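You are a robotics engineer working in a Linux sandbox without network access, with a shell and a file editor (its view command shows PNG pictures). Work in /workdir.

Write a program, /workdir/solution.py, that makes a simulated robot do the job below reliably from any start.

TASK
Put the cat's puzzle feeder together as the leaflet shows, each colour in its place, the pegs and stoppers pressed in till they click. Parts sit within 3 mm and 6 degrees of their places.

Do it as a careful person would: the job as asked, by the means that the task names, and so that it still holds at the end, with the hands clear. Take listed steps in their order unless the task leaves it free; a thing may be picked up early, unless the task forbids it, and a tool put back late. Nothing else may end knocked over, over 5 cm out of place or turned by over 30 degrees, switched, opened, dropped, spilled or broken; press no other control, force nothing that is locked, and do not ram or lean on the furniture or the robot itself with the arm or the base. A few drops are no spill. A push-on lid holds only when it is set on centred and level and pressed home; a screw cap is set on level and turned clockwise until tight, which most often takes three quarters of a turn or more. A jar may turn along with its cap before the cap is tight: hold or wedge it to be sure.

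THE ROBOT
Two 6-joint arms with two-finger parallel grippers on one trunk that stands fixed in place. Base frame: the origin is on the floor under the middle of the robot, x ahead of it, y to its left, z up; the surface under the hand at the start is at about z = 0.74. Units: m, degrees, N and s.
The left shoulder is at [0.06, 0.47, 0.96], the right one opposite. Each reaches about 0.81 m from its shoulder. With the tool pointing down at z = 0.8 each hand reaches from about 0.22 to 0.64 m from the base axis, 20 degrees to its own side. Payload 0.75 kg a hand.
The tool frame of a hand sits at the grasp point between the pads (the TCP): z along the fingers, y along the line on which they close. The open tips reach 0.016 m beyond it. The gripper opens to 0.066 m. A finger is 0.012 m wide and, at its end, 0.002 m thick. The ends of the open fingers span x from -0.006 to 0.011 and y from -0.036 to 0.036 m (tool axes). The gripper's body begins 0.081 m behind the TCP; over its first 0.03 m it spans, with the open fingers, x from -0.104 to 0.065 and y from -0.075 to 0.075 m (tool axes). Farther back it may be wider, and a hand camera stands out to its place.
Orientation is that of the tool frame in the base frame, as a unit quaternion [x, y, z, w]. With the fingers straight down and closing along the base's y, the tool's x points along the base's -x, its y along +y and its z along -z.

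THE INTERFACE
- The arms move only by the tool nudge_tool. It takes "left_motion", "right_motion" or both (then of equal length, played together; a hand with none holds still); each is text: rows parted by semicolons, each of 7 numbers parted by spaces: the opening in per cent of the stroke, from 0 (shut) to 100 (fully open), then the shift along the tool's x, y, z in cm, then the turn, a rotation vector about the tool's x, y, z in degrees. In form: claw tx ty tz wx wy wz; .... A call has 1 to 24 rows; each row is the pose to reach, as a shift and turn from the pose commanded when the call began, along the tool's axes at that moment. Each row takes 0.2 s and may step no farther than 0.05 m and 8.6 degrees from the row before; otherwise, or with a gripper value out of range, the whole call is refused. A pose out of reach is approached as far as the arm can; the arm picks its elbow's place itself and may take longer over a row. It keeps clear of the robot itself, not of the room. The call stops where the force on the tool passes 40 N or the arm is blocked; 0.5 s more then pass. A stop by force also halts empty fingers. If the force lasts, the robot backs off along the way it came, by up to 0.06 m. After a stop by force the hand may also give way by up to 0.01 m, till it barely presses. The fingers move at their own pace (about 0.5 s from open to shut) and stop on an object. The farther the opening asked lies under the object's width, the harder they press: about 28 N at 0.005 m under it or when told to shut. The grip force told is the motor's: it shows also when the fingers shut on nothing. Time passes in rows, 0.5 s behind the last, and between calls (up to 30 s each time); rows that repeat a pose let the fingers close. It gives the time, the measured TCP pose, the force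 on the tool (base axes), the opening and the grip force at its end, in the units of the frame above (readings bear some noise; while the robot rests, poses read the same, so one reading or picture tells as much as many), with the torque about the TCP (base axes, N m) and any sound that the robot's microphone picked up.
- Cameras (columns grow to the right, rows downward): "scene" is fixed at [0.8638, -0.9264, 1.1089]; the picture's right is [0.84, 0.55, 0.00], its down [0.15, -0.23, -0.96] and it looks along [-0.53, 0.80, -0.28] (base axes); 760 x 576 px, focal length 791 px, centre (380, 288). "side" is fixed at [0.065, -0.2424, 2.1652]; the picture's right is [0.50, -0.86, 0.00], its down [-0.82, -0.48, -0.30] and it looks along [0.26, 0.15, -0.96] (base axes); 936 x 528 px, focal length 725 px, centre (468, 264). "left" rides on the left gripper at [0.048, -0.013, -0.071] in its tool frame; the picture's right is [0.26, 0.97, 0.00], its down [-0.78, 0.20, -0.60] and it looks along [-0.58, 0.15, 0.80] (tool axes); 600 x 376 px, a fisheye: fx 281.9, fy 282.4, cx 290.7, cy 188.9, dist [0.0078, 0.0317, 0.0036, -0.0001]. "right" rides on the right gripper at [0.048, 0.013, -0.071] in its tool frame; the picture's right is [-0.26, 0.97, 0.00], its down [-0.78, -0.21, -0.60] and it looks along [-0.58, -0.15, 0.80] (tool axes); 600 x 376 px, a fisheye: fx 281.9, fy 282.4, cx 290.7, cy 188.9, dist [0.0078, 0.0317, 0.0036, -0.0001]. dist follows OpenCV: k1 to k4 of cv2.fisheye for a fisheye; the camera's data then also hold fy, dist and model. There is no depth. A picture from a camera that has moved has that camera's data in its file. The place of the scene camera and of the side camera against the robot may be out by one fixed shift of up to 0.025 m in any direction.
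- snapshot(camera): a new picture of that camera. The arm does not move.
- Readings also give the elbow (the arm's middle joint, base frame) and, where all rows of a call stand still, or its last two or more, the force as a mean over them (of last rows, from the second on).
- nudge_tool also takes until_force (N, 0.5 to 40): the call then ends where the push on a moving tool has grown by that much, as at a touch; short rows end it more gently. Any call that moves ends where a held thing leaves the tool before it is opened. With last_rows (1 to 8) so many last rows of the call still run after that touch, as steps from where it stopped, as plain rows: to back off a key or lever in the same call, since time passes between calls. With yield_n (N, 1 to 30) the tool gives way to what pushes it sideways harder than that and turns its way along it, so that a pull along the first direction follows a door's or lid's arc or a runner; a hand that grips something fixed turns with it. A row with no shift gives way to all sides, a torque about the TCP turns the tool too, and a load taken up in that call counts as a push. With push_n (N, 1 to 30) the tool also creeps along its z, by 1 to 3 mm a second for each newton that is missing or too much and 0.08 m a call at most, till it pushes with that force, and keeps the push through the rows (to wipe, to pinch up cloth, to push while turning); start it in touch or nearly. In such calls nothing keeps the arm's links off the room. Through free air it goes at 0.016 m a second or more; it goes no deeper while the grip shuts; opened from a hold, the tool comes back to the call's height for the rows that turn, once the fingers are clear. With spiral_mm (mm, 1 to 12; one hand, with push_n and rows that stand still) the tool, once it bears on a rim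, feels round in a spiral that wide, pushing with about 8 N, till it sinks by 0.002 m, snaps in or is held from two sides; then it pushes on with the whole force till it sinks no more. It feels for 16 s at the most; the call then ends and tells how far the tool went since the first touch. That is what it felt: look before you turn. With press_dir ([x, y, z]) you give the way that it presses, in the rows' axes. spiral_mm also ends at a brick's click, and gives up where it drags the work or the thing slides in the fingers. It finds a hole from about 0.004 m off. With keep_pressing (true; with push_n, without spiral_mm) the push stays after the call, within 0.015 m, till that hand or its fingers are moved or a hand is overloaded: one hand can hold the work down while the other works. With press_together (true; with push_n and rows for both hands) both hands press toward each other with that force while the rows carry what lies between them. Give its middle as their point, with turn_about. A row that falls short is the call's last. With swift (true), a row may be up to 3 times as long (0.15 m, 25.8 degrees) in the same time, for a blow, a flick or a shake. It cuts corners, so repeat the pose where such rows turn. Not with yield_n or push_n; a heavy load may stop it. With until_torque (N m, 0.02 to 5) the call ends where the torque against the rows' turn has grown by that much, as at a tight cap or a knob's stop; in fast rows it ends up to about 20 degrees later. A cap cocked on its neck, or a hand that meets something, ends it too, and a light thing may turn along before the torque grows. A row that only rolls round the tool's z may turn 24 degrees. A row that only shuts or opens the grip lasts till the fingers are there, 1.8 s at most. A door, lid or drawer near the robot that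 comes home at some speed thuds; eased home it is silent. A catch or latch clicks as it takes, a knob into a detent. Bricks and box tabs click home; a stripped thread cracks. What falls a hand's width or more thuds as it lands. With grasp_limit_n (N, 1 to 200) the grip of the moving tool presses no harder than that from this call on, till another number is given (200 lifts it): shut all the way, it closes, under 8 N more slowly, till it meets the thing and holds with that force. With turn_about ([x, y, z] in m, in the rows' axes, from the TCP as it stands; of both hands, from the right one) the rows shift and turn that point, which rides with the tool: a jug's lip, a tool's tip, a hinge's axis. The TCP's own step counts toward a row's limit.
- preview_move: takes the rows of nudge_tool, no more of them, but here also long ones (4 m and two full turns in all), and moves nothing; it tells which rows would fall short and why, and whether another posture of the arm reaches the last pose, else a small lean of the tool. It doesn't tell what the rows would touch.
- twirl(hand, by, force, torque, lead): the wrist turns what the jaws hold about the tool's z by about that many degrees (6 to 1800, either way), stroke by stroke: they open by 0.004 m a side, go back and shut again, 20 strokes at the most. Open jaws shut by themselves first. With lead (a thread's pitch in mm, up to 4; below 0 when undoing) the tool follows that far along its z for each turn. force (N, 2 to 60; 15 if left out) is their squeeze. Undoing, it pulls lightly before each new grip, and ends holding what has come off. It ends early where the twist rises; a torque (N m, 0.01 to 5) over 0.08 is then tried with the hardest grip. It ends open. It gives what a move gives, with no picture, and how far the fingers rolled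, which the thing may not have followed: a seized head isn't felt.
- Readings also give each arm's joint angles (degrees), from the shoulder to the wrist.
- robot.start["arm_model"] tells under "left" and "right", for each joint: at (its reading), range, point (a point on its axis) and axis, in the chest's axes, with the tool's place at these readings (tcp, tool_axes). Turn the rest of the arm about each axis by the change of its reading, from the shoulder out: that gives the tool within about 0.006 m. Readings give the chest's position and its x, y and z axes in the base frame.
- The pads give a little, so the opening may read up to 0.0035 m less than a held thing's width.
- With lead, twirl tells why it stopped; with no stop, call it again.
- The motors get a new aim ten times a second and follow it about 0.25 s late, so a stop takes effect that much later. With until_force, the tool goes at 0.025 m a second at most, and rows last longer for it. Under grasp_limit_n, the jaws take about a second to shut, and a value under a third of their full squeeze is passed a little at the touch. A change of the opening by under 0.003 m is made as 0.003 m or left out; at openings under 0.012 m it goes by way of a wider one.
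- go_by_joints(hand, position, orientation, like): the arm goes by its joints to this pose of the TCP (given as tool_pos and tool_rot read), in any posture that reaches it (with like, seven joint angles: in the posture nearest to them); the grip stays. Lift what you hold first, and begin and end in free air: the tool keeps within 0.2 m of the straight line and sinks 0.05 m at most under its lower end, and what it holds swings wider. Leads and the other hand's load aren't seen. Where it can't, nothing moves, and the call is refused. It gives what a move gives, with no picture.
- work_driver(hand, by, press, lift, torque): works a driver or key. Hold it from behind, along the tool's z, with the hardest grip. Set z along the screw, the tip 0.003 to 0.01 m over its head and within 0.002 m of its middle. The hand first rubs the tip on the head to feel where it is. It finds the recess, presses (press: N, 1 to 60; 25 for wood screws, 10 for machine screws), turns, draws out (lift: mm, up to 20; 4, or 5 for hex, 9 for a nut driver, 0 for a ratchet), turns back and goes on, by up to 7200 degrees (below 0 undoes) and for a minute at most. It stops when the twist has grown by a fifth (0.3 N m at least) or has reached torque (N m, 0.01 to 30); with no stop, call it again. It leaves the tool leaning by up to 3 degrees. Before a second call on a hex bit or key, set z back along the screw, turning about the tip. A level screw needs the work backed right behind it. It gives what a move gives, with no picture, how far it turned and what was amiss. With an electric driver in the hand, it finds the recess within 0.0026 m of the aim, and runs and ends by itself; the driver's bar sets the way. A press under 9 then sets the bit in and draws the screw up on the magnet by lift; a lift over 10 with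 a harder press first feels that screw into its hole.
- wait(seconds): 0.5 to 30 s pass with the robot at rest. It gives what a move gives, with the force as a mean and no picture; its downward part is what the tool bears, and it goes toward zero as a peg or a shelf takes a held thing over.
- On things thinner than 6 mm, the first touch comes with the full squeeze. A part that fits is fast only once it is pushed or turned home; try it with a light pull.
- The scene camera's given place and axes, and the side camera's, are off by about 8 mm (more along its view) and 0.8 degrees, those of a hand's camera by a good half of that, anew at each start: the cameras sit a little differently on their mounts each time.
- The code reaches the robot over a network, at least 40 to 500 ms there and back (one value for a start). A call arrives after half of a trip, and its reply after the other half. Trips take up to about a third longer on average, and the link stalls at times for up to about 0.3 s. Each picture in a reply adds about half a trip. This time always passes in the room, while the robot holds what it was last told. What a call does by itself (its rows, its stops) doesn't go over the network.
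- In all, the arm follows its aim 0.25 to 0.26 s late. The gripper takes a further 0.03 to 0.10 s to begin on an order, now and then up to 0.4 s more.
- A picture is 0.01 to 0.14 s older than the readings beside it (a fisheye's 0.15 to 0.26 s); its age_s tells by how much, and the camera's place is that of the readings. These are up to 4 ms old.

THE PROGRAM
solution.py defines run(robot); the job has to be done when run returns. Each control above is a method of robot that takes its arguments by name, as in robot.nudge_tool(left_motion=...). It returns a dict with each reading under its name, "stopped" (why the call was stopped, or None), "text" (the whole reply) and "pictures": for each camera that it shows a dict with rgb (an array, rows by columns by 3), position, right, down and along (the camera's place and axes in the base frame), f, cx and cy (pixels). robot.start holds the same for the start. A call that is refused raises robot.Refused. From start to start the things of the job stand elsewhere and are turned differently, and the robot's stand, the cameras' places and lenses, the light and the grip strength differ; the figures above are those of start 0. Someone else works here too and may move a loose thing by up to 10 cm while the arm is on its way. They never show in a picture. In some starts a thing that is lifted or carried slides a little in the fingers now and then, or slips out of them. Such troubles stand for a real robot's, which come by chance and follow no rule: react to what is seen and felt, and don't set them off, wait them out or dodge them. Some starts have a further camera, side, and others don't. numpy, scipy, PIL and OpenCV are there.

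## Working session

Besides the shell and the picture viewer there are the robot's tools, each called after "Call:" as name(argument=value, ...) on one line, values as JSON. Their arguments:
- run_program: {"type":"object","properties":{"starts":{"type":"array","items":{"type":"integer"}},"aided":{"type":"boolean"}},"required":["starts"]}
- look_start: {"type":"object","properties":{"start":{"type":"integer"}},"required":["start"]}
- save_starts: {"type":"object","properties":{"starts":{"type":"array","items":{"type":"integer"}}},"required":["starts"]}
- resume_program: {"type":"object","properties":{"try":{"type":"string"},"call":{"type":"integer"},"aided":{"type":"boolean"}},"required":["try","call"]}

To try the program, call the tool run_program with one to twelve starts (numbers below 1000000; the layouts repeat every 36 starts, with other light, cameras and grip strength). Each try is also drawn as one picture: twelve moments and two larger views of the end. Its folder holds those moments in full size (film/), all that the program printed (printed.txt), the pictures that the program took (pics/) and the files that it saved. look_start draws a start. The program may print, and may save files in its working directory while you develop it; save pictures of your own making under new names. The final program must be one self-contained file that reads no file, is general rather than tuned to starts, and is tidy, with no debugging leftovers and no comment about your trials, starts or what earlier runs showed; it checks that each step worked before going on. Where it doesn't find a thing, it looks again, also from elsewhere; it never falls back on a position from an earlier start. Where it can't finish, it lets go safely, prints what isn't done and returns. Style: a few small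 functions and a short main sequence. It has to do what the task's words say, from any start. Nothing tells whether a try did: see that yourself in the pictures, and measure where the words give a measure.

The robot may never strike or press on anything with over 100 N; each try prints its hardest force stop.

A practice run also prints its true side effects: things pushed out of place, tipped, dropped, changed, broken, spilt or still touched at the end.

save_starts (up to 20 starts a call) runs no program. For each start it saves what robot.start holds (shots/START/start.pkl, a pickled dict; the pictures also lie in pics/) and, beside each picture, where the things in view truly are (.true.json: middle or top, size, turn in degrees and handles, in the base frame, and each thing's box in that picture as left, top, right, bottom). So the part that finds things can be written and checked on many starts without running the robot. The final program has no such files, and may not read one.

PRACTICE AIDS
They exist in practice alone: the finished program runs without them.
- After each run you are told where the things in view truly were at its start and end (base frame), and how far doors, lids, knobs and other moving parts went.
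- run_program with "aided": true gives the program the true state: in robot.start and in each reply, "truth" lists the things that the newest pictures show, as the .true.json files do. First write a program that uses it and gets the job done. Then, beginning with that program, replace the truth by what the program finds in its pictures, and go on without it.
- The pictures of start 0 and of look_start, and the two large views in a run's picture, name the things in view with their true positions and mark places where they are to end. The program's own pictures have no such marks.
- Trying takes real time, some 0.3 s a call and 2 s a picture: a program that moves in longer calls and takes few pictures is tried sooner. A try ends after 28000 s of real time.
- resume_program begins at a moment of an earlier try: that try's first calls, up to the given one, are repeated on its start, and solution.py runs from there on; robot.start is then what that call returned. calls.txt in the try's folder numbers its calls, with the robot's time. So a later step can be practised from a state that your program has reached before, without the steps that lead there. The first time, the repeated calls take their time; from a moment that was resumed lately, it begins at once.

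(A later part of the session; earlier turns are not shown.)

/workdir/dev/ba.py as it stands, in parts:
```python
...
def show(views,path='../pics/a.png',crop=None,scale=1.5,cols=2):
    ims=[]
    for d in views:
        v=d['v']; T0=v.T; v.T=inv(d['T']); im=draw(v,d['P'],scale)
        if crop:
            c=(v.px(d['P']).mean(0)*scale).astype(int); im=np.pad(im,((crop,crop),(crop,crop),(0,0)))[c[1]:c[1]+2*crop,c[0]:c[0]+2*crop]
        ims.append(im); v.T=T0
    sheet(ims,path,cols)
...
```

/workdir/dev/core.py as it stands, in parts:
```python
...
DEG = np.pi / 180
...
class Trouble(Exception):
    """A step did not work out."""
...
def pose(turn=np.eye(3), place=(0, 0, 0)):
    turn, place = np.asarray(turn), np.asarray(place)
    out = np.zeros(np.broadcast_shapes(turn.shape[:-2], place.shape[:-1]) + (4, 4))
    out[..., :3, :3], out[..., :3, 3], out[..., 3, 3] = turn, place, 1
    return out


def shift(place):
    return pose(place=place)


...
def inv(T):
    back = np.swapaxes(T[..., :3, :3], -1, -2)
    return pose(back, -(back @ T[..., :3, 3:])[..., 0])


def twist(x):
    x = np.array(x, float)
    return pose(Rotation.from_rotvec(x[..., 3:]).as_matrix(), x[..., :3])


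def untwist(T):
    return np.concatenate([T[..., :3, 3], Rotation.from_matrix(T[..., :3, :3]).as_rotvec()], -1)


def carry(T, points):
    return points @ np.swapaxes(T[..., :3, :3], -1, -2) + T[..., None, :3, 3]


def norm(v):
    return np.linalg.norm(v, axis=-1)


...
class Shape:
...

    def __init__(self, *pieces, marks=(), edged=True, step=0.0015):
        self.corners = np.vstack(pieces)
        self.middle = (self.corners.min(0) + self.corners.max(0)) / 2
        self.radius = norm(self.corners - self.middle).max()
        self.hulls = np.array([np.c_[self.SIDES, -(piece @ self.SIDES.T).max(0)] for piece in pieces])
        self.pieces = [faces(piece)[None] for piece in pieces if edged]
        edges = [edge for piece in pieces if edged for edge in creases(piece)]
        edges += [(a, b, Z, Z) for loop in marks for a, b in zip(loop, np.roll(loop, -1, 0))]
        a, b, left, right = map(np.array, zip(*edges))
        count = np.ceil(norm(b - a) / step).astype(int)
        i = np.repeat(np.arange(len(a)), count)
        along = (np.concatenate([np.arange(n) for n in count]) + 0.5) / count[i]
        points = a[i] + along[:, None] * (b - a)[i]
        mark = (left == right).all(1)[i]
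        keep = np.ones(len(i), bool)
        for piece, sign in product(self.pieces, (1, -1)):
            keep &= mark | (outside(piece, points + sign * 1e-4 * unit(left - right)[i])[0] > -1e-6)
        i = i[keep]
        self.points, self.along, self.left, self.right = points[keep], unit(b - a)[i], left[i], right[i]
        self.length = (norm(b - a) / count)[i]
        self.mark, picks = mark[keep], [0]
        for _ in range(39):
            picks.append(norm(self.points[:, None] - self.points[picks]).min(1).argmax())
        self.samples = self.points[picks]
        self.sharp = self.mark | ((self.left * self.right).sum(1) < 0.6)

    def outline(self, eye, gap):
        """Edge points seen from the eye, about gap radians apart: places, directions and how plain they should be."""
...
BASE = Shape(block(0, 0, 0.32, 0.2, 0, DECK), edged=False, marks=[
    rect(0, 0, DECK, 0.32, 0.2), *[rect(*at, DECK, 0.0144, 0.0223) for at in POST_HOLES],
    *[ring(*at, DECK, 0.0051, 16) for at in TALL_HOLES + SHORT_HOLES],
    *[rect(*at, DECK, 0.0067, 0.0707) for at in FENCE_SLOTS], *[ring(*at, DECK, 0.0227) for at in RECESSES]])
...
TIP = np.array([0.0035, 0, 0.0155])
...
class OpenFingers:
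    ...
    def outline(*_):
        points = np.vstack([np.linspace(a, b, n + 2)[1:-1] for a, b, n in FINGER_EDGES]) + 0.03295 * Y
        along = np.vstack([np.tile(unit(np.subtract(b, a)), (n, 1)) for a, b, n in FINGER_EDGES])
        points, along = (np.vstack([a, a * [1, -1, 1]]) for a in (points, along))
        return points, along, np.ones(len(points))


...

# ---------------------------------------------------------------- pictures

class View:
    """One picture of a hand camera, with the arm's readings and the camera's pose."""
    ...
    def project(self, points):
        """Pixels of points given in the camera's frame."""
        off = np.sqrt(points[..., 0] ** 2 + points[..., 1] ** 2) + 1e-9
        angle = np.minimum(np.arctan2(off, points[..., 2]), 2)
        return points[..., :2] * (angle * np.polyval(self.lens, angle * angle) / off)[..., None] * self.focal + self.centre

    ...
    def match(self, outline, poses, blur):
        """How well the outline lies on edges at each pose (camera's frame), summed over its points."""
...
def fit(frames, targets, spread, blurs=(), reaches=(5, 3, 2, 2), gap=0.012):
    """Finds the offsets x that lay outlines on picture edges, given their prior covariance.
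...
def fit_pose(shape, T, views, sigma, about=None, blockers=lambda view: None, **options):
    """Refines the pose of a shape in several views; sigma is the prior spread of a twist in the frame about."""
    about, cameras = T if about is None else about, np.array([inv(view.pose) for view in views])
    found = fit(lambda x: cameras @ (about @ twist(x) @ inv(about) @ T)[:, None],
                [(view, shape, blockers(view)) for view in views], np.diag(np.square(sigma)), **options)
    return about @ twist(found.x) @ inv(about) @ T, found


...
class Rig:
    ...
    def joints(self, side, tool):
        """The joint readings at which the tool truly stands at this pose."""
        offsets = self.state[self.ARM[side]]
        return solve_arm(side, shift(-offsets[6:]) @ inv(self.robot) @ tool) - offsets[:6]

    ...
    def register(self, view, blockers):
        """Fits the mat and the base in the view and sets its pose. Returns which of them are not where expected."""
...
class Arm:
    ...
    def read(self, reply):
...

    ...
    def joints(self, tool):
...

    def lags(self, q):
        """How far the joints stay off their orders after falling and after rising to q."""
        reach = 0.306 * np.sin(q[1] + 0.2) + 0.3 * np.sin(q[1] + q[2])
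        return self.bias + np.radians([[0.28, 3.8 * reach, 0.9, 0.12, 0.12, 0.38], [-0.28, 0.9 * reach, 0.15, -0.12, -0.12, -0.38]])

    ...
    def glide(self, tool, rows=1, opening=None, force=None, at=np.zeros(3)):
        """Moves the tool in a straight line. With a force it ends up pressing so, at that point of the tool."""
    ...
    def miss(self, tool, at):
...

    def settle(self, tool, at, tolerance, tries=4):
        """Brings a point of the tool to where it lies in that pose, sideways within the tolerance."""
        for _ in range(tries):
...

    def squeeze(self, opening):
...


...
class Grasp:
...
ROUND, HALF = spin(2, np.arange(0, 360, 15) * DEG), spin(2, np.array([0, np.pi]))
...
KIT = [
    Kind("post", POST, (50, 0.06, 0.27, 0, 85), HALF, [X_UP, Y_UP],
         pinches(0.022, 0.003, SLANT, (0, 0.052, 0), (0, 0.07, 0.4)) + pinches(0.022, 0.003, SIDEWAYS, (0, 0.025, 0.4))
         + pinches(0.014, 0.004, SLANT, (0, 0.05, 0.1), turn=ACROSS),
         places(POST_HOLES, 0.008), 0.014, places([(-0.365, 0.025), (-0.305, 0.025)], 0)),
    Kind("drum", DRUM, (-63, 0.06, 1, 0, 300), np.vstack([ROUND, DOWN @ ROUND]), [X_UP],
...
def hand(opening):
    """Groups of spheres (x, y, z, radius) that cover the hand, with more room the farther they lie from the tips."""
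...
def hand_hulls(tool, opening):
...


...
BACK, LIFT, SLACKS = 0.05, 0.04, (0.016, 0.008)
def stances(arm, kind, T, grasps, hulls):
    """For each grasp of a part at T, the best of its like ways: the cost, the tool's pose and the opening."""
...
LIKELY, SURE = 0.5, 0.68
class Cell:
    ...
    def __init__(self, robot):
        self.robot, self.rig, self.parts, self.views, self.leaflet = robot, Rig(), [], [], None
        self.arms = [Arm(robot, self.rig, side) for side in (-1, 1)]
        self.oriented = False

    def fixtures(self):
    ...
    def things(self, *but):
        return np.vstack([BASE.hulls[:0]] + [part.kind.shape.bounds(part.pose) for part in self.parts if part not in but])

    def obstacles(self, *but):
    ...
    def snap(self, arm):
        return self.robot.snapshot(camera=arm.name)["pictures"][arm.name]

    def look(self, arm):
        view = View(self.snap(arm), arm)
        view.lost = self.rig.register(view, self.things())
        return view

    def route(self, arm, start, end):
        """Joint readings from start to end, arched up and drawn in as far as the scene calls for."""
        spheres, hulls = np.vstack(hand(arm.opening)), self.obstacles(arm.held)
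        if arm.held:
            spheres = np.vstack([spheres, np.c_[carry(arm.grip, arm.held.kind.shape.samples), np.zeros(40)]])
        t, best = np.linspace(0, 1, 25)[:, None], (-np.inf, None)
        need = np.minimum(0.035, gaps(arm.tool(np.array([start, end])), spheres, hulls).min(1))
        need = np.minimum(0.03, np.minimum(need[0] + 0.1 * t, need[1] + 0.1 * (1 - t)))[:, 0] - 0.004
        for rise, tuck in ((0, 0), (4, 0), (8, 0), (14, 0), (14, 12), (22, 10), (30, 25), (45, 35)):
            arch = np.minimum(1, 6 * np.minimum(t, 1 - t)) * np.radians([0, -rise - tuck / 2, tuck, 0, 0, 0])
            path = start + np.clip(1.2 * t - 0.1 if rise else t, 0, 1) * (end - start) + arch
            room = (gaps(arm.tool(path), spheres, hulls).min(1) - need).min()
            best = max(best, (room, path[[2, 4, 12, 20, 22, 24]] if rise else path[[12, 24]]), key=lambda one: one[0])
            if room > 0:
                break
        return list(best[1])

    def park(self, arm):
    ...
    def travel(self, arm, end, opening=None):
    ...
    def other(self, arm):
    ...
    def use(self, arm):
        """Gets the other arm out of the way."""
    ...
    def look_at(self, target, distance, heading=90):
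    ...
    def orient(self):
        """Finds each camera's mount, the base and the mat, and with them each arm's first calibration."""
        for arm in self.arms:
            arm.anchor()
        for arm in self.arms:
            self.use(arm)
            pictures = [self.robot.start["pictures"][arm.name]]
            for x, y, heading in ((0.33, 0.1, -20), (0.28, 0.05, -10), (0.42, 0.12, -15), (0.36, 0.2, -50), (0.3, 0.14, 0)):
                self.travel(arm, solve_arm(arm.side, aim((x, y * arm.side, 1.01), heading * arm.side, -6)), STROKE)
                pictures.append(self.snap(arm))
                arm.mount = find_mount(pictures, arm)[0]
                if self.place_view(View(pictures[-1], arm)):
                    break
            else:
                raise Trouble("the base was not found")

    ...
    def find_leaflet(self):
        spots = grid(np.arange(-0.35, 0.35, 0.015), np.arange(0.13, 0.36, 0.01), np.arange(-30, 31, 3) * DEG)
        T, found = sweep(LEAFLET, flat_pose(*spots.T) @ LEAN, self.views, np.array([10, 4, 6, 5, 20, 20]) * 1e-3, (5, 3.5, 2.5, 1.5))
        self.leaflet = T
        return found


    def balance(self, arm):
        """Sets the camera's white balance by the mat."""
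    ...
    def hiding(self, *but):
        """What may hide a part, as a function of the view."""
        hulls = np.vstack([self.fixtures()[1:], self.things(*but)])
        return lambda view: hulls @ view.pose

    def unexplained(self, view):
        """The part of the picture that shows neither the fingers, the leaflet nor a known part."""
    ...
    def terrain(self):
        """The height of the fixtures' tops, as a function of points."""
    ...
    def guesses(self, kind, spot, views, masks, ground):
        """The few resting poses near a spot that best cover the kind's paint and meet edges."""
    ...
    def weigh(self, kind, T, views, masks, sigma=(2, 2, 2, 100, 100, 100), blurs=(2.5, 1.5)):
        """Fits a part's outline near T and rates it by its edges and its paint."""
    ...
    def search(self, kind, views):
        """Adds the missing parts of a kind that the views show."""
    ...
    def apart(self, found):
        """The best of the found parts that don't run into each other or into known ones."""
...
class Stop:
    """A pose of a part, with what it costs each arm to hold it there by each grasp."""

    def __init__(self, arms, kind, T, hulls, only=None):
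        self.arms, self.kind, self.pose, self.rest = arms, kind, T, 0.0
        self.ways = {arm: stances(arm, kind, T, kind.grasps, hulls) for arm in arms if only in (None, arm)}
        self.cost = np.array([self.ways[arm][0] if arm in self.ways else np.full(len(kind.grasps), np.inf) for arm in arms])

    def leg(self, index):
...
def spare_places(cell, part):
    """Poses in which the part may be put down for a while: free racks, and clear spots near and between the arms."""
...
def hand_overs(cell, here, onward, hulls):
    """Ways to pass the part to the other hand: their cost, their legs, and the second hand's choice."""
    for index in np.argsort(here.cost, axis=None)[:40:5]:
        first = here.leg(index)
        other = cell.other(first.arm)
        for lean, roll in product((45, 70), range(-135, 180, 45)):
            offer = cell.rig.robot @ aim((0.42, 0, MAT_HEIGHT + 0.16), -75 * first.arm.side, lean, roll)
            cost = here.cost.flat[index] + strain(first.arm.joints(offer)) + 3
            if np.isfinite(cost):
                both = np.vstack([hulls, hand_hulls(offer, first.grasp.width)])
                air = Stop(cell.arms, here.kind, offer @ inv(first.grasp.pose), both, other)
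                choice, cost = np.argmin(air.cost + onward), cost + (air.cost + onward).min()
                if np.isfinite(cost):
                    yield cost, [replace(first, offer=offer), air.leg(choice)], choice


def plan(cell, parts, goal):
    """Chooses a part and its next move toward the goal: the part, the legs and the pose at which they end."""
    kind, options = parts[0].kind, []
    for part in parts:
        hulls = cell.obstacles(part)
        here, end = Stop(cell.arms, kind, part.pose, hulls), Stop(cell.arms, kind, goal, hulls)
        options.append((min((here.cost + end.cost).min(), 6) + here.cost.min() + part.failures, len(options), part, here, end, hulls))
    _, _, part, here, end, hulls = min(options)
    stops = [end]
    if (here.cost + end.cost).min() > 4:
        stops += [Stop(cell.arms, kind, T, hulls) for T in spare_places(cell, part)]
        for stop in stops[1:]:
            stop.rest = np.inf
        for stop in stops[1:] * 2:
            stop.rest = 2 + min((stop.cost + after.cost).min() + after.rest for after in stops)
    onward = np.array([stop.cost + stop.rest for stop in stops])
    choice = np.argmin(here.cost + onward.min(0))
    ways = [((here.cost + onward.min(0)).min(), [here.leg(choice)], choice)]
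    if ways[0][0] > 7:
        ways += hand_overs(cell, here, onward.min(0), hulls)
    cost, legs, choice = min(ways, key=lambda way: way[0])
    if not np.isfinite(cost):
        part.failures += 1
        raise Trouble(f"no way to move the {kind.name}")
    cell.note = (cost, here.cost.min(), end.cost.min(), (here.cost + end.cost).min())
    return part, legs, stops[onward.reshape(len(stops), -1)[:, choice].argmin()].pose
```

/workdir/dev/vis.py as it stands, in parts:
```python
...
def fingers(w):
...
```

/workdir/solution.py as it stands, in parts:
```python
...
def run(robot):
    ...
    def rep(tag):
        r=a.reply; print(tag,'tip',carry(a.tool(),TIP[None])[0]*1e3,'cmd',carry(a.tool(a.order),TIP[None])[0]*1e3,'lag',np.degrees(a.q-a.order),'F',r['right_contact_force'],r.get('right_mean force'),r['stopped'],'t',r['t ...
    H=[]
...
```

```bash
cd /workdir; python - <<'E'
p='src/p7_route.py'; s=open(p).read()
a=s.index("def plan(cell")
s=s[:a]+'''def plan(cell, parts, goal):
    """Chooses a part and its next move: the part, the legs, and the stops it may go to with their cost to the goal."""
    kind, options = parts[0].kind, []
    for part in parts:
        hulls = cell.obstacles(part)
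        here, end = Stop(cell.arms, kind, part.pose, hulls), Stop(cell.arms, kind, goal, hulls)
        options.append((min((here.cost + end.cost).min(), 6) + here.cost.min() + part.failures, len(options), part, here, end, hulls))
    _, _, part, here, end, hulls = min(options)
    stops = [end] + [Stop(cell.arms, kind, T, hulls, 100) for T in spare_places(cell, part)]
    for stop in stops[1:] * 2:
        stop.rest = min(stop.rest, 2 + min((stop.cost + after.cost).min() + after.rest for after in stops))
    onward = np.min([stop.cost + stop.rest for stop in stops], 0)
    ways = [((here.cost + onward).min(), [here.leg(np.argmin(here.cost + onward))])]
    if ways[0][0] > 7:
        ways += hand_overs(cell, here, onward, hulls)
    cost, legs = min(ways, key=lambda way: way[0])
    if cost > 100:
        part.failures += 1
        raise Trouble(f"no way to move the {kind.name}")
    cell.note = (cost, here.cost.min(), end.cost.min(), (here.cost + end.cost).min())
    return part, legs, stops
'''
s=s.replace("def __init__(self, arms, kind, T, hulls, only=None):\n        self.arms, self.kind, self.pose, self.rest = arms, kind, T, 0.0","def __init__(self, arms, kind, T, hulls, rest=0.0, only=None):\n        self.arms, self.kind, self.pose, self.rest = arms, kind, T, rest")
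s=s.replace("both, other)","both, only=other)").replace("air.leg(choice)], choice","air.leg(choice)]")
s=s.replace("their cost, their legs, and the second hand's choice.","their cost and their legs.")
open(p,'w').write(s)

p='src/p6_cell.py'; s=open(p).read()
s=s.replace('''        view = View(self.snap(arm), arm)
        view.lost = self.rig.register(view, self.things())
        return view
''','''        view = View(self.snap(arm), arm)
        view.lost = self.rig.register(view, np.vstack([self.things(), self.other(arm).hulls()]))
        return view
''')
s=s.replace('''        return np.vstack([BASE.hulls[:0]] + [part.kind''','''        for arm in self.arms:
            if arm.held:
                arm.held.pose = arm.tool() @ arm.grip
        return np.vstack([BASE.hulls[:0]] + [part.kind''')
s=s.replace("spheres, hulls = np.vstack(hand(arm.opening)), self.obstacles(arm.held)","spheres, hulls = np.vstack(hand(arm.width)), np.vstack([self.obstacles(arm.held), self.other(arm).hulls()])")
s=s.replace('''        hulls = np.vstack([self.fixtures()[1:], self.things(*but)])
        return lambda view: hulls @ view.pose''','''        hulls = np.vstack([self.fixtures()[1:], self.things(*but)])
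        return lambda view: hulls @ view.pose''')
s=s.replace("        return found\n\n\n    def balance","        return found\n\n    def balance")
open(p,'w').write(s)

p='src/p4_arm.py'; s=open(p).read()
s=s.replace('''    def lags(self, q):''','''    def hulls(self):
        return hand_hulls(self.tool(), self.width)

    def lags(self, q):''')
open(p,'w').write(s)
E
cat > src/p8_work.py <<'E'
# ---------------------------------------------------------------- finding

SEARCH_ORDER = [KIT[i] for i in (0, 5, 1, 7, 8, 9, 3, 4, 6, 2)]


def missing(cell):
    return [kind for kind in SEARCH_ORDER if sum(part.kind is kind for part in cell.parts) < len(kind.goals)]


def survey(cell, spots, distance, heading=90):
    """Looks at the spots in turn and adds the missing parts that show."""
    for spot in spots:
        view = cell.look_at(np.array([*spot, 0]), distance, heading)
        cell.views += [view] if view else []
    for view in cell.views:
        cell.rig.register(view, cell.things())
    if not cell.parts:
        cell.find_leaflet()
        for arm in cell.arms:
            cell.balance(arm)
    for kind in missing(cell):
        cell.search(kind, cell.views)
        for view in cell.views:
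            view.maps = {key: image for key, image in view.maps.items() if key != kind.paint}


def zigzag(us, vs):
    return [(u, v) for i, u in enumerate(us) for v in vs[::(-1) ** i]]


def find_parts(cell, near=None):
    """Looks for missing parts: first round the place where one was lost, then all over from ever new sides."""
    rounds = [(zigzag((-0.13, -0.38), (-0.14, -0.03, 0.08)) + zigzag((0.13, 0.38), (0.08, -0.03, -0.14)), 0.28, 90),
              (zigzag((-0.45, -0.27), (-0.12, 0.1)) + [(0, -0.14), (0, 0.14)] + zigzag((0.27, 0.45), (0.1, -0.12)), 0.22, 45)]
    if near is not None:
        rounds.insert(0, ([near[:2] + (0, -0.03), near[:2] + (0, 0.05)], 0.24, 90))
    for spots, distance, heading in rounds:
        if missing(cell):
            survey(cell, spots, distance, heading)


def centre(part):
    return carry(part.pose, part.kind.shape.middle[None])[0]


def offset(kind, A, B):
    """How far apart (m) and how far turned (degrees) two poses of a part are, but for its symmetry."""
    turn = Rotation.from_matrix((inv(A) @ B @ kind.turns)[:, :3, :3]).magnitude().min()
    tilt = np.arccos(min(1, abs(A[:3, 2] @ B[:3, 2]) if len(kind.turns) > len(ROUND) else A[:3, 2] @ B[:3, 2]))
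    return norm(carry(A, kind.shape.middle[None]) - carry(B, kind.shape.middle[None]))[0], (turn if kind.turns is HALF else tilt) / DEG


def recheck(cell, part, views):
    """Refits a resting part in fresh views and tries other poses near it. A part that isn't there is forgotten."""
    kind = part.kind
    cell.parts.remove(part)
    masks = [cell.unexplained(view) for view in views]
    best = cell.weigh(kind, part.pose, views, masks, (2, 2, 1, 50, 50, 70), (3.5, 2.5, 1.5))
    if best.score < 0.8:
        others = [cell.weigh(kind, T, views, masks) for T in cell.guesses(kind, centre(part), views, masks, cell.terrain())]
        best = max([best] + cell.apart(others), key=lambda one: one.score + 0.06 * (one is best))
    cell.checked = best
    if best.score < LIKELY:
        cell.views, cell.lost_at = list(views), centre(part)
        raise Trouble(f"the {kind.name} isn't where it was")
    part.pose, part.score = best.pose, best.score
    cell.parts.append(part)


# ---------------------------------------------------------------- handling

def feel_grip(cell, arm, view, sigma=(3, 0.5, 3, 30, 120, 30)):
    """Measures how the held part lies in the fingers."""
    tool, kind = view.pose @ inv(arm.mount), arm.held.kind
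    T, found = fit_pose(kind.shape, tool @ arm.grip, [view], np.array(sigma) * 1e-3, tool @ shift(TIP),
                        blurs=(4, 2.5, 1.5), gap=0.008)
    arm.grip = inv(tool) @ T
    return found


def close_on(cell, part, leg, tool):
    """Goes in from the stand-off and shuts the fingers on the part."""
    arm = leg.arm
    arm.settle(tool @ shift(-0.025 * Z), TIP, 0.001, 2)
    arm.settle(tool, TIP, 0.001, 2)
    arm.squeeze(0)
    if not -0.005 < arm.width - leg.grasp.width < 0.003:
        arm.squeeze(leg.opening)
        arm.glide(arm.tool() @ shift(-BACK * Z), 3)
        part.failures += 1
        raise Trouble(f"the fingers missed the {part.kind.name}")
    arm.grip = inv(arm.tool()) @ part.pose
    arm.grip = shift(-(arm.grip @ inv(inv(tool) @ part.pose) @ shift(TIP))[1, 3] * Y) @ arm.grip


def take(cell, part, leg):
    arm, before = leg.arm, part.pose
    cell.use(arm)
    cell.travel(arm, arm.joints(leg.tool @ shift(-BACK * Z)), leg.opening)
    view = cell.look(arm)
    recheck(cell, part, [view])
    far, turned = offset(part.kind, before, part.pose)
    if far > 0.008 or turned > 20:
        raise Trouble(f"the {part.kind.name} lies otherwise")
    close_on(cell, part, leg, follow_part(part, before, leg.tool))
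    arm.held, part.goal, cell.views = part, None, []
    arm.glide(shift(LIFT * Z) @ arm.tool(), 4)
    check_hold(cell, arm)


def follow_part(part, before, tool):
    """The tool's pose for a part that turned out to lie a little otherwise; round parts don't turn it about their axis."""
    middle = shift(part.kind.shape.middle)
    step = untwist(inv(before @ middle) @ part.pose @ middle)
    step[5] *= part.kind.turns is HALF
    return before @ middle @ twist(step) @ inv(before @ middle) @ tool


def check_hold(cell, arm):
    """Looks at the held part; one that has slipped out is forgotten."""
    part = arm.held
    if arm.width > 0.002:
        view = cell.look(arm)
        view.grip = feel_grip(cell, arm, view)
        return view
    cell.parts.remove(part)
    arm.held, cell.lost_at = None, centre(part)
    raise Trouble(f"the {part.kind.name} slipped out")


def pass_on(cell, part, first, second):
    giver, taker = first.arm, second.arm
    before = first.offer @ inv(first.grasp.pose)
    cell.travel(giver, giver.joints(before @ inv(giver.grip)))
    check_hold(cell, giver)
    cell.things()
    tool = part.pose @ inv(before) @ second.tool
    cell.travel(taker, taker.joints(tool @ shift(-BACK * Z)), second.opening)
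    view, before = cell.look(taker), part.pose
    part.pose, found = fit_pose(part.kind.shape, before, [view], np.array([3, 3, 3, 25, 25, 25]) * 1e-3, shift(centre(part)),
                                lambda view: giver.hulls() @ view.pose, blurs=(5, 3.5, 2.5, 1.5), gap=0.008)
    close_on(cell, part, second, follow_part(part, before, tool))
    giver.held, taker.held = None, part
    let_go(giver, first.opening + 0.004)
    cell.park(giver)
    check_hold(cell, taker)


def let_go(arm, opening):
    arm.squeeze(opening)
    arm.glide(arm.tool() @ shift(-BACK * Z), 4)


def lowest(part):
    """The middle of the part's underside, in its own frame."""
    corners = part.kind.shape.corners
    depth = corners @ part.pose[2, :3]
    return corners[depth < depth.min() + 0.003].mean(0)


def put(cell, arm, stops, place):
    """Sets the held part down at the best stop that its grip allows. Returns whether that is its goal."""
    part, kind, hulls = arm.held, arm.held.kind, cell.obstacles(arm.held)
    ways = [stances(arm, kind, stop.pose, [Grasp(inv(arm.grip), arm.width + 0.002)], hulls) for stop in stops]
    best = np.argmin([way[0][0] + stop.rest for way, stop in zip(ways, stops)])
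    (_, (tool,), (opening,)), stop = ways[best], stops[best]
    entry = kind.entry if best == 0 or any(stop.pose is T for T in kind.racks) else 0
    turn = inv(stop.pose) @ tool @ arm.grip
    target = (lambda: place() @ turn) if best == 0 else (lambda: stop.pose @ turn)
    cell.travel(arm, arm.joints(shift((entry + 0.025) * Z) @ tool))
    check_hold(cell, arm)
    insert(cell, arm, target, entry, kind.clicks and best == 0)
    cell.things()
    arm.held = None
    let_go(arm, opening)
    recheck(cell, part, [cell.look(arm)])
    far, turned = offset(kind, target(), part.pose)
    cell.note = (best, far, turned)
    return best == 0 and far < 0.003 and turned < 6


def insert(cell, arm, target, entry, clicks):
    def tool(height):
        return shift(height * Z) @ target() @ inv(arm.grip)
    foot = lowest(replace(arm.held, pose=target()))
    for attempt in range(5):
        for height in (0.006, 0.003)[attempt > 0:]:
            at = carry(arm.grip, foot[None])[0]
            arm.settle(tool(entry + height), at, 0.0005)
            check_hold(cell, arm)
        at = carry(arm.grip, foot[None])[0]
        arm.settle(tool(entry + 0.002), at, 0.0004)
        arm.glide(tool(max(entry - 0.005, -0.001)), 3, at=at)
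        if arm.miss(tool(0), at)[2] < max(entry - 0.003, 0.002):
            break
    else:
        check_hold(cell, arm)
    for force in (4, 10, 16, 22, 28) if clicks else (3,):
        arm.glide(tool(0), 3, force=-force * Z, at=at)
        if "click" in arm.text:
            break
    arm.glide(arm.tool(), 2)


def fit_part(cell, kind, goal):
    """Brings one part of the kind to the goal."""
    for _ in range(4):
        try:
            find_parts(cell, cell.lost_at)
            parts = [part for part in cell.parts if part.kind is kind and part.goal is None]
            if not parts:
                raise Trouble(f"no {kind.name} was found")
            part, legs, stops = plan(cell, parts, cell.rig.base @ goal)
            take(cell, part, legs[0])
            if legs[1:]:
                pass_on(cell, part, *legs)
            if put(cell, legs[-1].arm, stops, lambda: cell.rig.base @ goal):
                part.goal = goal
                return True
        except Trouble as trouble:
            cell.complain(trouble)
            for arm in cell.arms:
                if arm.held:
                    cell.things()
                    arm.held = None
                    let_go(arm, arm.width + 0.01)
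    return False


def run(robot):
    cell = Cell(robot)
    cell.orient()
    cell.find_leaflet()
    shoulders = carry(cell.rig.robot, np.array([[0.06, 0.47, 0.96], [0.06, -0.47, 0.96]]))
    for kind in KIT:
        for goal in sorted(kind.goals, key=lambda T: -norm(shoulders - (cell.rig.base @ T)[:3, 3]).min()):
            if not fit_part(cell, kind, goal):
                print("not done:", kind.name)
    for arm in cell.arms:
        cell.park(arm)
E
python - <<'E'
p='/workdir/src/p6_cell.py'; s=open(p).read()
s=s.replace("        self.oriented = False\n","        self.oriented, self.lost_at = False, None\n\n    def complain(self, trouble):\n        pass\n",1)
open(p,'w').write(s)
E
cat > dev/hook.py <<'E'


# ======== development hooks
import sys as _sys, time as _time, pickle as _pickle, os as _os, traceback as _tb, functools as _ft
_sys.path.insert(0, '/workdir/dev')
import hooks as _hooks
run = _hooks.install(globals())
E
cat > dev/hooks.py <<'E'
"Logging wrappers; patches the globals of solution.py."
import time, pickle, os, traceback, numpy as np, cv2, re
np.set_printoptions(linewidth=200,precision=1,suppress=True)
class Spy:
    def __init__(s,robot): s.r=robot; s.start=robot.start; s.Refused=robot.Refused; s.f=open('log.pkl','wb'); s.n=0; s.last=robot.start; s.on=lambda *a:0; s.put('start',{},robot.start)
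    def put(s,m,k,r):
        r=dict(r); r['pictures']={c:{a:b for a,b in p.items() if a!='rgb'} for c,p in r.get('pictures',{}).items()}
        pickle.dump((m,k,r),s.f); s.f.flush()
    def __getattr__(s,name):
        fn=getattr(s.r,name)
        def call(**k):
            r=fn(**k); s.n+=1; s.last=r; s.put(name,k,r); s.on(name,k,r); return r
        return call
def install(G):
    F=open('trace.txt','w'); S={}; os.makedirs('v',exist_ok=True); inv,carry,untwist=G['inv'],G['carry'],G['untwist']; MM=np.repeat([1e3,57.3],3)
    def log(*a): print('%4d'%S['spy'].n,*a,file=F,flush=True)
    G['log']=log
    def wrap(owner,name,before=None,after=None):
        old=owner.get(name) if isinstance(owner,dict) else getattr(owner,name,None)
        if old is None: return
        def new(*a,**k):
            t=before(*a,**k) if before else None
            r=old(*a,**k)
            if after: after(r,t,*a,**k)
            return r
        owner.__setitem__(name,new) if isinstance(owner,dict) else setattr(owner,name,new)
    def shot(tag,view,items):
        im=cv2.resize(view.rgb,None,fx=2,fy=2,interpolation=cv2.INTER_CUBIC); cell=S['cell']
        for shape,T,col,gap in [(G['BASE'],cell.rig.base,(0,255,255),.02),(G['MAT'],np.eye(4),(0,255,0),.03)]+[(a,b,(255,0,255),.012) for a,b in items]:
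            C=inv(view.pose)@T
            for u in view.project(carry(C,view.outline(shape,C,gap)[0])): cv2.circle(im,tuple(int(x) for x in ((u+.5)*2-.5)*16),14,col,-1,cv2.LINE_AA,4)
        cv2.imwrite('v/%04d_%s.jpg'%(S['spy'].n,tag),im[...,::-1])
    def on(name,k,r):
        extra=[l for l in r['text'].split('\n') if not re.match(r'(time_s|left_|right_|chest)',l) and l.strip()]
        if extra and name!='snapshot': log('   TEXT',' | '.join(extra)[:300])
    def lean(T): return '%.0f'%(np.degrees(np.arccos(-T[2,2]))*(1 if T[2,0]<0 else -1))
    def save(tag):
        c=S['cell']; K=G['KIT']
        pickle.dump(dict(n=S['spy'].n,rig=c.rig.__dict__,leaflet=c.leaflet,parts=[(K.index(p.kind),p.pose,None if p.goal is None else [g is p.goal for g in p.kind.goals].index(True),p.score) for p in c.parts],
            arms=[dict(mount=a.mount,gains=a.gains,opening=a.opening,order=a.order,bias=a.bias,grip=a.grip,q=a.q,width=a.width,held=c.parts.index(a.held) if a.held else None) for a in c.arms]),open('v/%04d_%s.pkl'%(S['spy'].n,tag),'wb'))
    Cell,Arm=G['Cell'],G['Arm']
    wrap(Cell,'__init__',after=lambda r,t,c,robot:S.update(cell=c))
    def complain(c,t): log('TROUBLE',t); S['T'].append('%d:%s'%(S['spy'].n,str(t)[:28]))
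    Cell.complain=complain
    wrap(Cell,'look',after=lambda v,t,c,a:(S.update(view=v),(v.lost or v.fit.share<.6) and log('   look',v.fit.hits,v.fit.counts,'LOST'*len(v.lost))))
    wrap(G,'survey',after=lambda r,t,c,*a:log('survey',len(c.views),' '.join('%s%d'%(p.kind.name[:2],100*p.score) for p in c.parts),'missing',[k.name for k in G['missing'](c)]))
    wrap(G,'fit_part',before=lambda c,k,g:(log('=====',k.name,g[:3,3]*1e3),S.update(n0=S['spy'].n))[0],after=lambda r,t,c,k,g:(log('DONE' if r else 'FAILED',k.name,S['spy'].n-S['n0']),S['R'].append(k.name[:2]+('' if r else '!'))))
    wrap(G,'plan',before=lambda *a:save('plan'),after=lambda r,t,c,*a:log('plan',G['centre'](r[0])*1e3,'up',r[0].pose[2,:3],' > '.join('%s w%.0f o%.0f lean %s'%(l.arm.name,l.grasp.width*1e3,l.opening*1e3,lean(l.tool)) for l in r[1]),np.array(c.note)))
    old=G['recheck']
    def recheck(c,p,views,*a,**k):
        T=p.pose
        try: return old(c,p,views,*a,**k)
        finally:
            b=c.checked; log('  recheck %.2f'%b.score,np.array(b.info)*[100,100,1],np.array(G['offset'](p.kind,T,b.pose))*[1e3,1]); shot('check',views[-1],[(p.kind.shape,b.pose)])
    G['recheck']=recheck
    wrap(G,'close_on',after=lambda r,t,c,p,l,tool:log('  closed w%.1f'%(l.arm.width*1e3),'miss',untwist(inv(tool)@l.arm.tool())*MM))
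    def grip(f,old,c,a,v,*x,**k):
        at=G['shift'](G['TIP']); log('  grip %d/%d w%.1f'%(f.hits.sum(),f.counts.sum(),a.width*1e3),untwist(inv(at)@a.grip@inv(old)@at)*MM,'reg',v.fit.hits.round(),v.fit.counts.round()); shot('grip',v,[(a.held.kind.shape,v.pose@inv(a.mount)@a.grip)])
    wrap(G,'feel_grip',before=lambda c,a,*x,**k:a.grip,after=grip)
    wrap(G,'put',after=lambda r,t,c,*a:log('  put',r,np.array(c.note)*[1,1e3,1]))
    def ins0(c,a,target,entry,*x): S['ins']=(a,target,entry); log('  insert entry %.0f lean %s'%(entry*1e3,lean(target()@inv(a.grip))))
    wrap(G,'insert',before=ins0,after=lambda *a:S.pop('ins'))
    def sent(r,t,a,*x,**k):
        if 'ins' in S and a.held:
            _,target,entry=S['ins']; foot=G['shift'](G['lowest'](G['replace'](a.held,pose=target()))); A=a.tool()@a.grip@foot; B=target()@foot
            log('     at',(A-B)[:3,3]*1e3-[0,0,entry*1e3],untwist(A@inv(B))[3:]*57.3,'F',np.array(S['spy'].last[a.name+'_contact_force']))
    wrap(Arm,'send',after=sent)
    real=G['run']
    def run(robot):
        S.update(spy=Spy(robot),T=[],R=[]); S['spy'].on=on; t=time.time()
        try: real(S['spy'])
        except Exception: log(traceback.format_exc()); print('CRASH',traceback.format_exc()[-300:])
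        print(' '.join(S['R']),'| calls',S['spy'].n,'troubles',len(S['T']),'real %.0f cpu %.0f'%(time.time()-t,time.process_time()))
    return run
E
cat > dev/mk.sh <<'E'
cd /workdir; cat src/p*.py > dev/core.py
[ "$1" = sol ] && cat dev/core.py $2 dev/hook.py > solution.py
true
E
sh dev/mk.sh sol; cd dev; python -c "import core"
```

```text
(no output)
```

Call:
run_program(starts=[72,75], aided=true)

```text
start 72: the program ran to its end; ended at 4228 s after 2719 calls; force stops 14, the hardest at 50 N; side effects: none; picture: runs/009_start72/film.png
truly, at the start (base frame, m): puzzle feeder base middle [0.445, -0.056, 0.763], turned -89.0 degrees; wavy fence middle [0.365, -0.302, 0.771], turned -89.0 degrees; wavy fence middle [0.365, -0.348, 0.771], turned -89.0 degrees; wavy fence middle [0.366, -0.394, 0.771], turned -89.0 degrees; treat well middle [0.472, 0.359, 0.767], turned -180.0 degrees; treat well middle [0.293, 0.17, 0.767], turned -148.0 degrees; treat well middle [0.298, 0.313, 0.767], turned -101.0 degrees; knob cover middle [0.568, 0.159, 0.766], turned 62.0 degrees; knob cover middle [0.388, 0.236, 0.766], turned 161.0 degrees; knob cover middle [0.591, 0.343, 0.761], turned -99.0 degrees; forked post middle [0.464, 0.309, 0.794], turned -89.0 degrees; forked post middle [0.465, 0.249, 0.794], turned -89.0 degrees; treat drum middle [0.574, 0.247, 0.771], turned 170.0 degrees; tall peg middle [0.484, -0.464, 0.761], turned -92.0 degrees; short peg middle [0.367, -0.573, 0.749], turned 75.0 degrees; tall peg middle [0.293, -0.287, 0.761], turned 58.0 degrees
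truly, at the end (base frame, m): puzzle feeder base middle [0.446, -0.057, 0.763], turned -88.0 degrees; wavy fence middle [0.395, -0.16, 0.777], turned -79.0 degrees; wavy fence middle [0.396, -0.115, 0.786], turned 92.0 degrees; wavy fence middle [0.392, -0.092, 0.777], turned 94.0 degrees; treat well middle [0.392, -0.052, 0.784], turned 76.0 degrees; treat well middle [0.389, 0.006, 0.775], turned 99.0 degrees; treat well middle [0.298, 0.313, 0.767], turned -101.0 degrees; knob cover middle [0.386, 0.069, 0.781], turned 76.0 degrees; knob cover middle [0.389, 0.007, 0.797], turned 43.0 degrees; knob cover middle [0.428, -0.026, 0.796], turned -160.0 degrees; forked post middle [0.505, -0.04, 0.802], turned -88.0 degrees; forked post middle [0.501, 0.081, 0.802], turned 92.0 degrees; treat drum middle [0.503, 0.022, 0.824], turned 92.0 degrees; tall peg middle [0.517, -0.099, 0.795], turned 92.0 degrees; short peg middle [0.482, -0.043, 0.783], turned -15.0 degrees; tall peg middle [0.521, -0.188, 0.797], turned -103.0 degrees
not done: stopper
not done: stopper
not done: tall peg
not done: tall peg
not done: tall peg
not done: short peg
not done: short peg
not done: short peg
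not done: fence
not done: fence
not done: fence
not done: well
not done: well
not done: red cover
not done: yellow cover
not done: blue cover
po po dr st! st! ta! ta! ta! sh! sh! sh! fe! fe! fe! we we! we! re! ye! bl! | calls 2719 troubles 54 real 7244 cpu 289

start 75: the program ran to its end; ended at 5942 s after 3656 calls; force stops 4, the hardest at 48 N; side effects: puzzle peg3 on the floor; puzzle peg4 on the floor; picture: runs/009_start75/film.png
truly, at the start (base frame, m): puzzle feeder base middle [0.456, 0.028, 0.763], turned -89.0 degrees; wavy fence middle [0.373, -0.217, 0.771], turned -89.0 degrees; wavy fence middle [0.374, -0.263, 0.771], turned -89.0 degrees; wavy fence middle [0.374, -0.309, 0.771], turned -89.0 degrees; treat well middle [0.483, 0.458, 0.764], turned 7.0 degrees; treat well middle [0.323, 0.322, 0.767], turned -89.0 degrees; treat well middle [0.323, 0.242, 0.767], turned -89.0 degrees; knob cover middle [0.404, 0.42, 0.766], turned -16.0 degrees; knob cover middle [0.385, 0.32, 0.766], turned -4.0 degrees; knob cover middle [0.31, 0.4, 0.766], turned 14.0 degrees; forked post middle [0.477, 0.394, 0.794], turned -89.0 degrees; forked post middle [0.478, 0.334, 0.794], turned -89.0 degrees; treat drum middle [0.552, 0.339, 0.777], turned -89.0 degrees; tall peg middle [0.302, -0.311, 0.761], turned 155.0 degrees; short peg middle [0.473, -0.165, 0.761], turned 128.0 degrees; tall peg middle [0.518, -0.175, 0.761], turned -85.0 degrees
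truly, at the end (base frame, m): puzzle feeder base middle [0.383, 0.042, 0.763], turned -89.0 degrees; wavy fence middle [0.332, -0.015, 0.779], turned 91.0 degrees; wavy fence middle [0.333, -0.091, 0.779], turned -89.0 degrees; wavy fence middle [0.33, -0.008, 0.793], turned 93.0 degrees; treat well middle [0.327, 0.166, 0.775], turned -123.0 degrees; treat well middle [0.329, 0.105, 0.775], turned 103.0 degrees; treat well middle [0.329, 0.043, 0.775], turned 43.0 degrees; knob cover middle [0.326, 0.166, 0.797], turned -63.0 degrees; knob cover middle [0.329, 0.105, 0.797], turned -70.0 degrees; knob cover middle [0.33, 0.043, 0.797], turned 108.0 degrees; forked post middle [0.441, 0.178, 0.802], turned 91.0 degrees; forked post middle [0.443, 0.058, 0.802], turned 91.0 degrees; treat drum middle [0.442, 0.119, 0.824], turned -89.0 degrees; tall peg middle [0.659, 0.039, 0.749], turned -178.0 degrees; short peg middle [0.476, -0.171, 0.761], turned -48.0 degrees; tall peg middle [0.526, -0.17, 0.761], turned 104.0 degrees
not done: stopper
not done: stopper
not done: tall peg
not done: tall peg
not done: tall peg
not done: short peg
not done: short peg
not done: short peg
not done: fence
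not done: fence
not done: red cover
po po dr st! st! ta! ta! ta! sh! sh! sh! fe! fe! fe we we we re! ye bl | calls 3656 troubles 36 real 9644 cpu 588
```

```bash
cd /workdir
head -120 runs/009_start72/trace.txt | cut -c1-170
```

```text
   3    TEXT left joints allow a turn about the tool's z of: [170.0, -170.0]
   4    TEXT right joints allow a turn about the tool's z of: [140.0, -200.0]
   6    TEXT right joints allow a turn about the tool's z of: [170.0, -170.0]
   7    TEXT left joints allow a turn about the tool's z of: [200.0, -140.0]
   8 ===== post [-135.   60.    8.]
   9    TEXT left joints allow a turn about the tool's z of: [230.0, -110.0]
  11    TEXT left joints allow a turn about the tool's z of: [230.0, -120.0]
  13    TEXT left joints allow a turn about the tool's z of: [230.0, -120.0]
  15    TEXT left joints allow a turn about the tool's z of: [190.0, -150.0]
  17    TEXT left joints allow a turn about the tool's z of: [200.0, -150.0]
  19    TEXT left joints allow a turn about the tool's z of: [200.0, -150.0]
  21    TEXT left joints allow a turn about the tool's z of: [170.0, -170.0]
  22    TEXT right joints allow a turn about the tool's z of: [130.0, -210.0]
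  24    TEXT right joints allow a turn about the tool's z of: [130.0, -210.0]
  26    TEXT right joints allow a turn about the tool's z of: [130.0, -210.0]
  28    TEXT right joints allow a turn about the tool's z of: [160.0, -180.0]
  30    TEXT right joints allow a turn about the tool's z of: [160.0, -180.0]
  32    TEXT right joints allow a turn about the tool's z of: [160.0, -180.0]
  33 survey 14 po84 po81 fe84 fe82 fe80 dr74 re78 ye82 bl80 ta90 ta90 ta87 sh88 sh85 sh71 we85 we74 st70 st64 missing ['well']
  34    TEXT left joints allow a turn about the tool's z of: [150.0, -190.0]
  36    TEXT left joints allow a turn about the tool's z of: [120.0, -230.0]
  38    TEXT left joints allow a turn about the tool's z of: [170.0, -170.0]
  40    TEXT left joints allow a turn about the tool's z of: [170.0, -170.0]
  42    TEXT left joints allow a turn about the tool's z of: [170.0, -170.0]
  43    TEXT right joints allow a turn about the tool's z of: [80.0, -260.0]
  45    TEXT right joints allow a turn about the tool's z of: [120.0, -230.0]
  47    TEXT right joints allow a turn about the tool's z of: [110.0, -230.0]
  49    TEXT right joints allow a turn about the tool's z of: [100.0, -240.0]
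  51    TEXT right joints allow a turn about the tool's z of: [130.0, -210.0]
  53    TEXT right joints allow a turn about the tool's z of: [130.0, -210.0]
  54 survey 24 po84 po81 fe84 fe82 fe80 dr74 re78 ye82 bl80 ta90 ta90 ta87 sh88 sh85 sh71 we85 we74 st70 st64 missing ['well']
  54 plan [-304.6   24.8   43. ] up [-0.  0.  1.] left w22 o38 lean -10 [0.2 0.  0.2 0.2]
  55    TEXT left joints allow a turn about the tool's z of: [120.0, -220.0]
  56   recheck 0.68 [86.1 38.3 88.1] [1.2 0.7]
  57    TEXT left joints allow a turn about the tool's z of: [120.0, -220.0]
  58    TEXT left joints allow a turn about the tool's z of: [120.0, -220.0]
  59    TEXT left joints allow a turn about the tool's z of: [120.0, -220.0]
  60    TEXT left joints allow a turn about the tool's z of: [120.0, -220.0]
  60   closed w21.1 miss [-0.4 -0.9  0.7  0.  -0.2  0.2]
  61    TEXT left joints allow a turn about the tool's z of: [120.0, -220.0]
  62   grip 106/110 w21.1 [-0.3 -0.  -1.1 -1.  -0.7 -0.5] reg [119.  41.] [120.  51.]
  63    TEXT left joints allow a turn about the tool's z of: [220.0, -130.0]
  64    TEXT left joints allow a turn about the tool's z of: [300.0, -40.0]
  65   grip 87/108 w20.8 [-0.2  0.   0.3  0.1 -0.2  0. ] reg [107. 189.] [132. 189.]
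  65   insert entry 14 lean -11
  66    TEXT left joints allow a turn about the tool's z of: [300.0, -40.0]
  66      at [-0.9 -0.5  6.8] [0.2 0.3 0.1] F [ 1.8 -2.5  3.5]
  67    TEXT left joints allow a turn about the tool's z of: [300.0, -40.0]
  67      at [-2.2  0.2  5.2] [-0.2  0.2 -0. ] F [-14.2  10.1   0.3]
  68    TEXT left joints allow a turn about the tool's z of: [300.0, -40.0]
  68      at [-0.6  1.6  7.8] [ 0. -0.  0.] F [-3.3  2.3 -4.7]
  69    TEXT left joints allow a turn about the tool's z of: [300.0, -40.0]
  69      at [-1.2  1.1  5.7] [ 0.1 -0.1  0. ] F [ 17.2 -12.   -2.6]
  70   grip 99/108 w20.8 [ 0.3 -0.2 -0.3  0.4  0.1  0.2] reg [126. 181.] [131. 181.]
  71    TEXT left joints allow a turn about the tool's z of: [300.0, -40.0]
  71      at [-0.7 -0.6  1.4] [-0.2  0.  -0. ] F [-14.3  11.2   0.4]
  72    TEXT left joints allow a turn about the tool's z of: [300.0, -40.0]
  72      at [0.2 1.9 5.5] [0.1 0.  0. ] F [-3.3  4.  -3.7]
  73    TEXT left joints allow a turn about the tool's z of: [300.0, -40.0]
  73      at [2.4 0.6 4.5] [ 0.3 -0.2  0.2] F [ 15.8 -11.2  -2.9]
  74    TEXT left joints allow a turn about the tool's z of: [300.0, -40.0]
  74      at [-0.1  0.2  3. ] [-0.1 -0.1 -0. ] F [ 15.5 -13.8  -2.9]
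  75   grip 97/113 w20.8 [ 0.1 -0.4  0.8  0.8  1.5  0.4] reg [124. 180.] [131. 180.]
  76    TEXT left joints allow a turn about the tool's z of: [300.0, -40.0]
  76      at [-0.6 -1.9 -0.3] [-0.2 -0.1  0.2] F [-12.9  12.6   0.5]
  77    TEXT left joints allow a turn about the tool's z of: [300.0, -40.0]
  77      at [-1.1 -0.9 -0.5] [-0.2  0.3 -0.2] F [-15.7  11.7   0.4]
  78    TEXT left joints allow a turn about the tool's z of: [300.0, -40.0]
  78      at [ 1.1 -0.4  3.4] [-0.1 -0.2  0.1] F [ 7.5 -4.9 -4.4]
  79    TEXT left joints allow a turn about the tool's z of: [300.0, -40.0]
  79      at [-0.4 -1.3 -0.8] [-0.2  0.   0.1] F [10.1 -8.3  3.8]
  80    TEXT left joints allow a turn about the tool's z of: [300.0, -40.0]
  80      at [ 1.1  1.6 -1.4] [ 0.4 -0.2  0. ] F [-5.8  4.5  4.2]
  81    TEXT left joints allow a turn about the tool's z of: [300.0, -40.0]
  81      at [-0.2 -1.5  2.3] [-0.3  0.2 -0.2] F [-0.8  2.2 -5.6]
  82    TEXT left joints allow a turn about the tool's z of: [300.0, -40.0]
  82      at [-0.9  0.4  3.6] [ 0.1 -0.   0.2] F [ 13.2 -11.4  -3.9]
  83    TEXT left joints allow a turn about the tool's z of: [300.0, -40.0]
  83      at [-0.7 -1.1  1.7] [-0.1  0.4 -0.2] F [-14.2  12.3   0.4]
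  84    TEXT left joints allow a turn about the tool's z of: [300.0, -40.0]
  84      at [-0.5 -1.6  1.2] [-0.4  0.5 -0.4] F [ 4.1 -3.9 -4. ]
  85   grip 104/113 w20.8 [-0.2  0.5 -0.8 -0.3 -1.2 -0.3] reg [131. 189.] [139. 189.]
  86    TEXT left joints allow a turn about the tool's z of: [300.0, -40.0]
  86      at [0.9 0.5 3.3] [ 0.   0.3 -0. ] F [ 12.2 -11.5  -2.1]
  87    TEXT left joints allow a turn about the tool's z of: [300.0, -40.0]
  87      at [1.  0.8 2. ] [ 0.1 -0.1 -0.2] F [ 16.5 -14.   -2.1]
  88    TEXT left joints allow a turn about the tool's z of: [300.0, -40.0]
  88      at [0.3 0.7 2.7] [ 0.1 -0.1  0.1] F [ 16.7 -12.8  -2.8]
  89    TEXT left joints allow a turn about the tool's z of: [300.0, -40.0]
  89      at [-1.9 -1.3  0. ] [-0.4  0.5  0.1] F [-13.2  10.1   3. ]
  90    TEXT left joints allow a turn about the tool's z of: [300.0, -40.0]
  90      at [ 0.4  1.3 -5.8] [-0.  -0.1  0.1] F [-0.4 -0.5  3.3]
  91    TEXT left joints allow a turn about the tool's z of: [300.0, -40.0]
  91      at [  0.2   0.9 -14.1] [ 0.1 -0.1 -0. ] F [-7.3  4.6  5.2]
  92    TEXT left joints allow a turn about the tool's z of: [300.0, -40.0]
  92      at [  0.2   1.  -14.1] [ 0.2 -0.2  0.1] F [-7.   3.5  5.9]
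  93    TEXT left joints allow a turn about the tool's z of: [300.0, -40.0]
  94    TEXT left joints allow a turn about the tool's z of: [300.0, -40.0]
  95   recheck 0.77 [86.8 63.2 85.8] [1.3 1.3]
  95   put True [0.  0.8 1. ]
  95 DONE post 87
  95 ===== post [-15.  60.   8.]
  96    TEXT left joints allow a turn about the tool's z of: [230.0, -110.0]
  98    TEXT left joints allow a turn about the tool's z of: [230.0, -120.0]
 100    TEXT left joints allow a turn about the tool's z of: [230.0, -120.0]
 102    TEXT left joints allow a turn about the tool's z of: [190.0, -150.0]
 104    TEXT left joints allow a turn about the tool's z of: [200.0, -150.0]
 106    TEXT left joints allow a turn about the tool's z of: [200.0, -150.0]
 108    TEXT left joints allow a turn about the tool's z of: [170.0, -170.0]
 109    TEXT right joints allow a turn about the tool's z of: [130.0, -210.0]
 111    TEXT right joints allow a turn about the tool's z of: [130.0, -210.0]
 113    TEXT right joints allow a turn about the tool's z of: [130.0, -210.0]
 115    TEXT right joints allow a turn about the tool's z of: [160.0, -180.0]
 117    TEXT right joints allow a turn about the tool's z of: [160.0, -180.0]
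 119    TEXT right joints allow a turn about the tool's z of: [160.0, -180.0]
 120 survey 12 po84 fe84 fe82 fe80 dr74 re78 ye82 bl80 ta90 ta90 ta87 sh88 sh85 sh71 we85 we74 st70 st64 po77 we55 missing []
 120 plan [-364.6   25.    42.2] up [-0. -0.  1.] left w22 o38 lean 40 [2.1 0.  0.3 2.1]
 121    TEXT right joints allow a turn about the tool's z of: [170.0, -170.0]
 122    TEXT left joints allow a turn about the tool's z of: [60.0, -290.0]
 123   recheck 0.68 [ 91.6  31.  168.5] [1.6 1.4]
```

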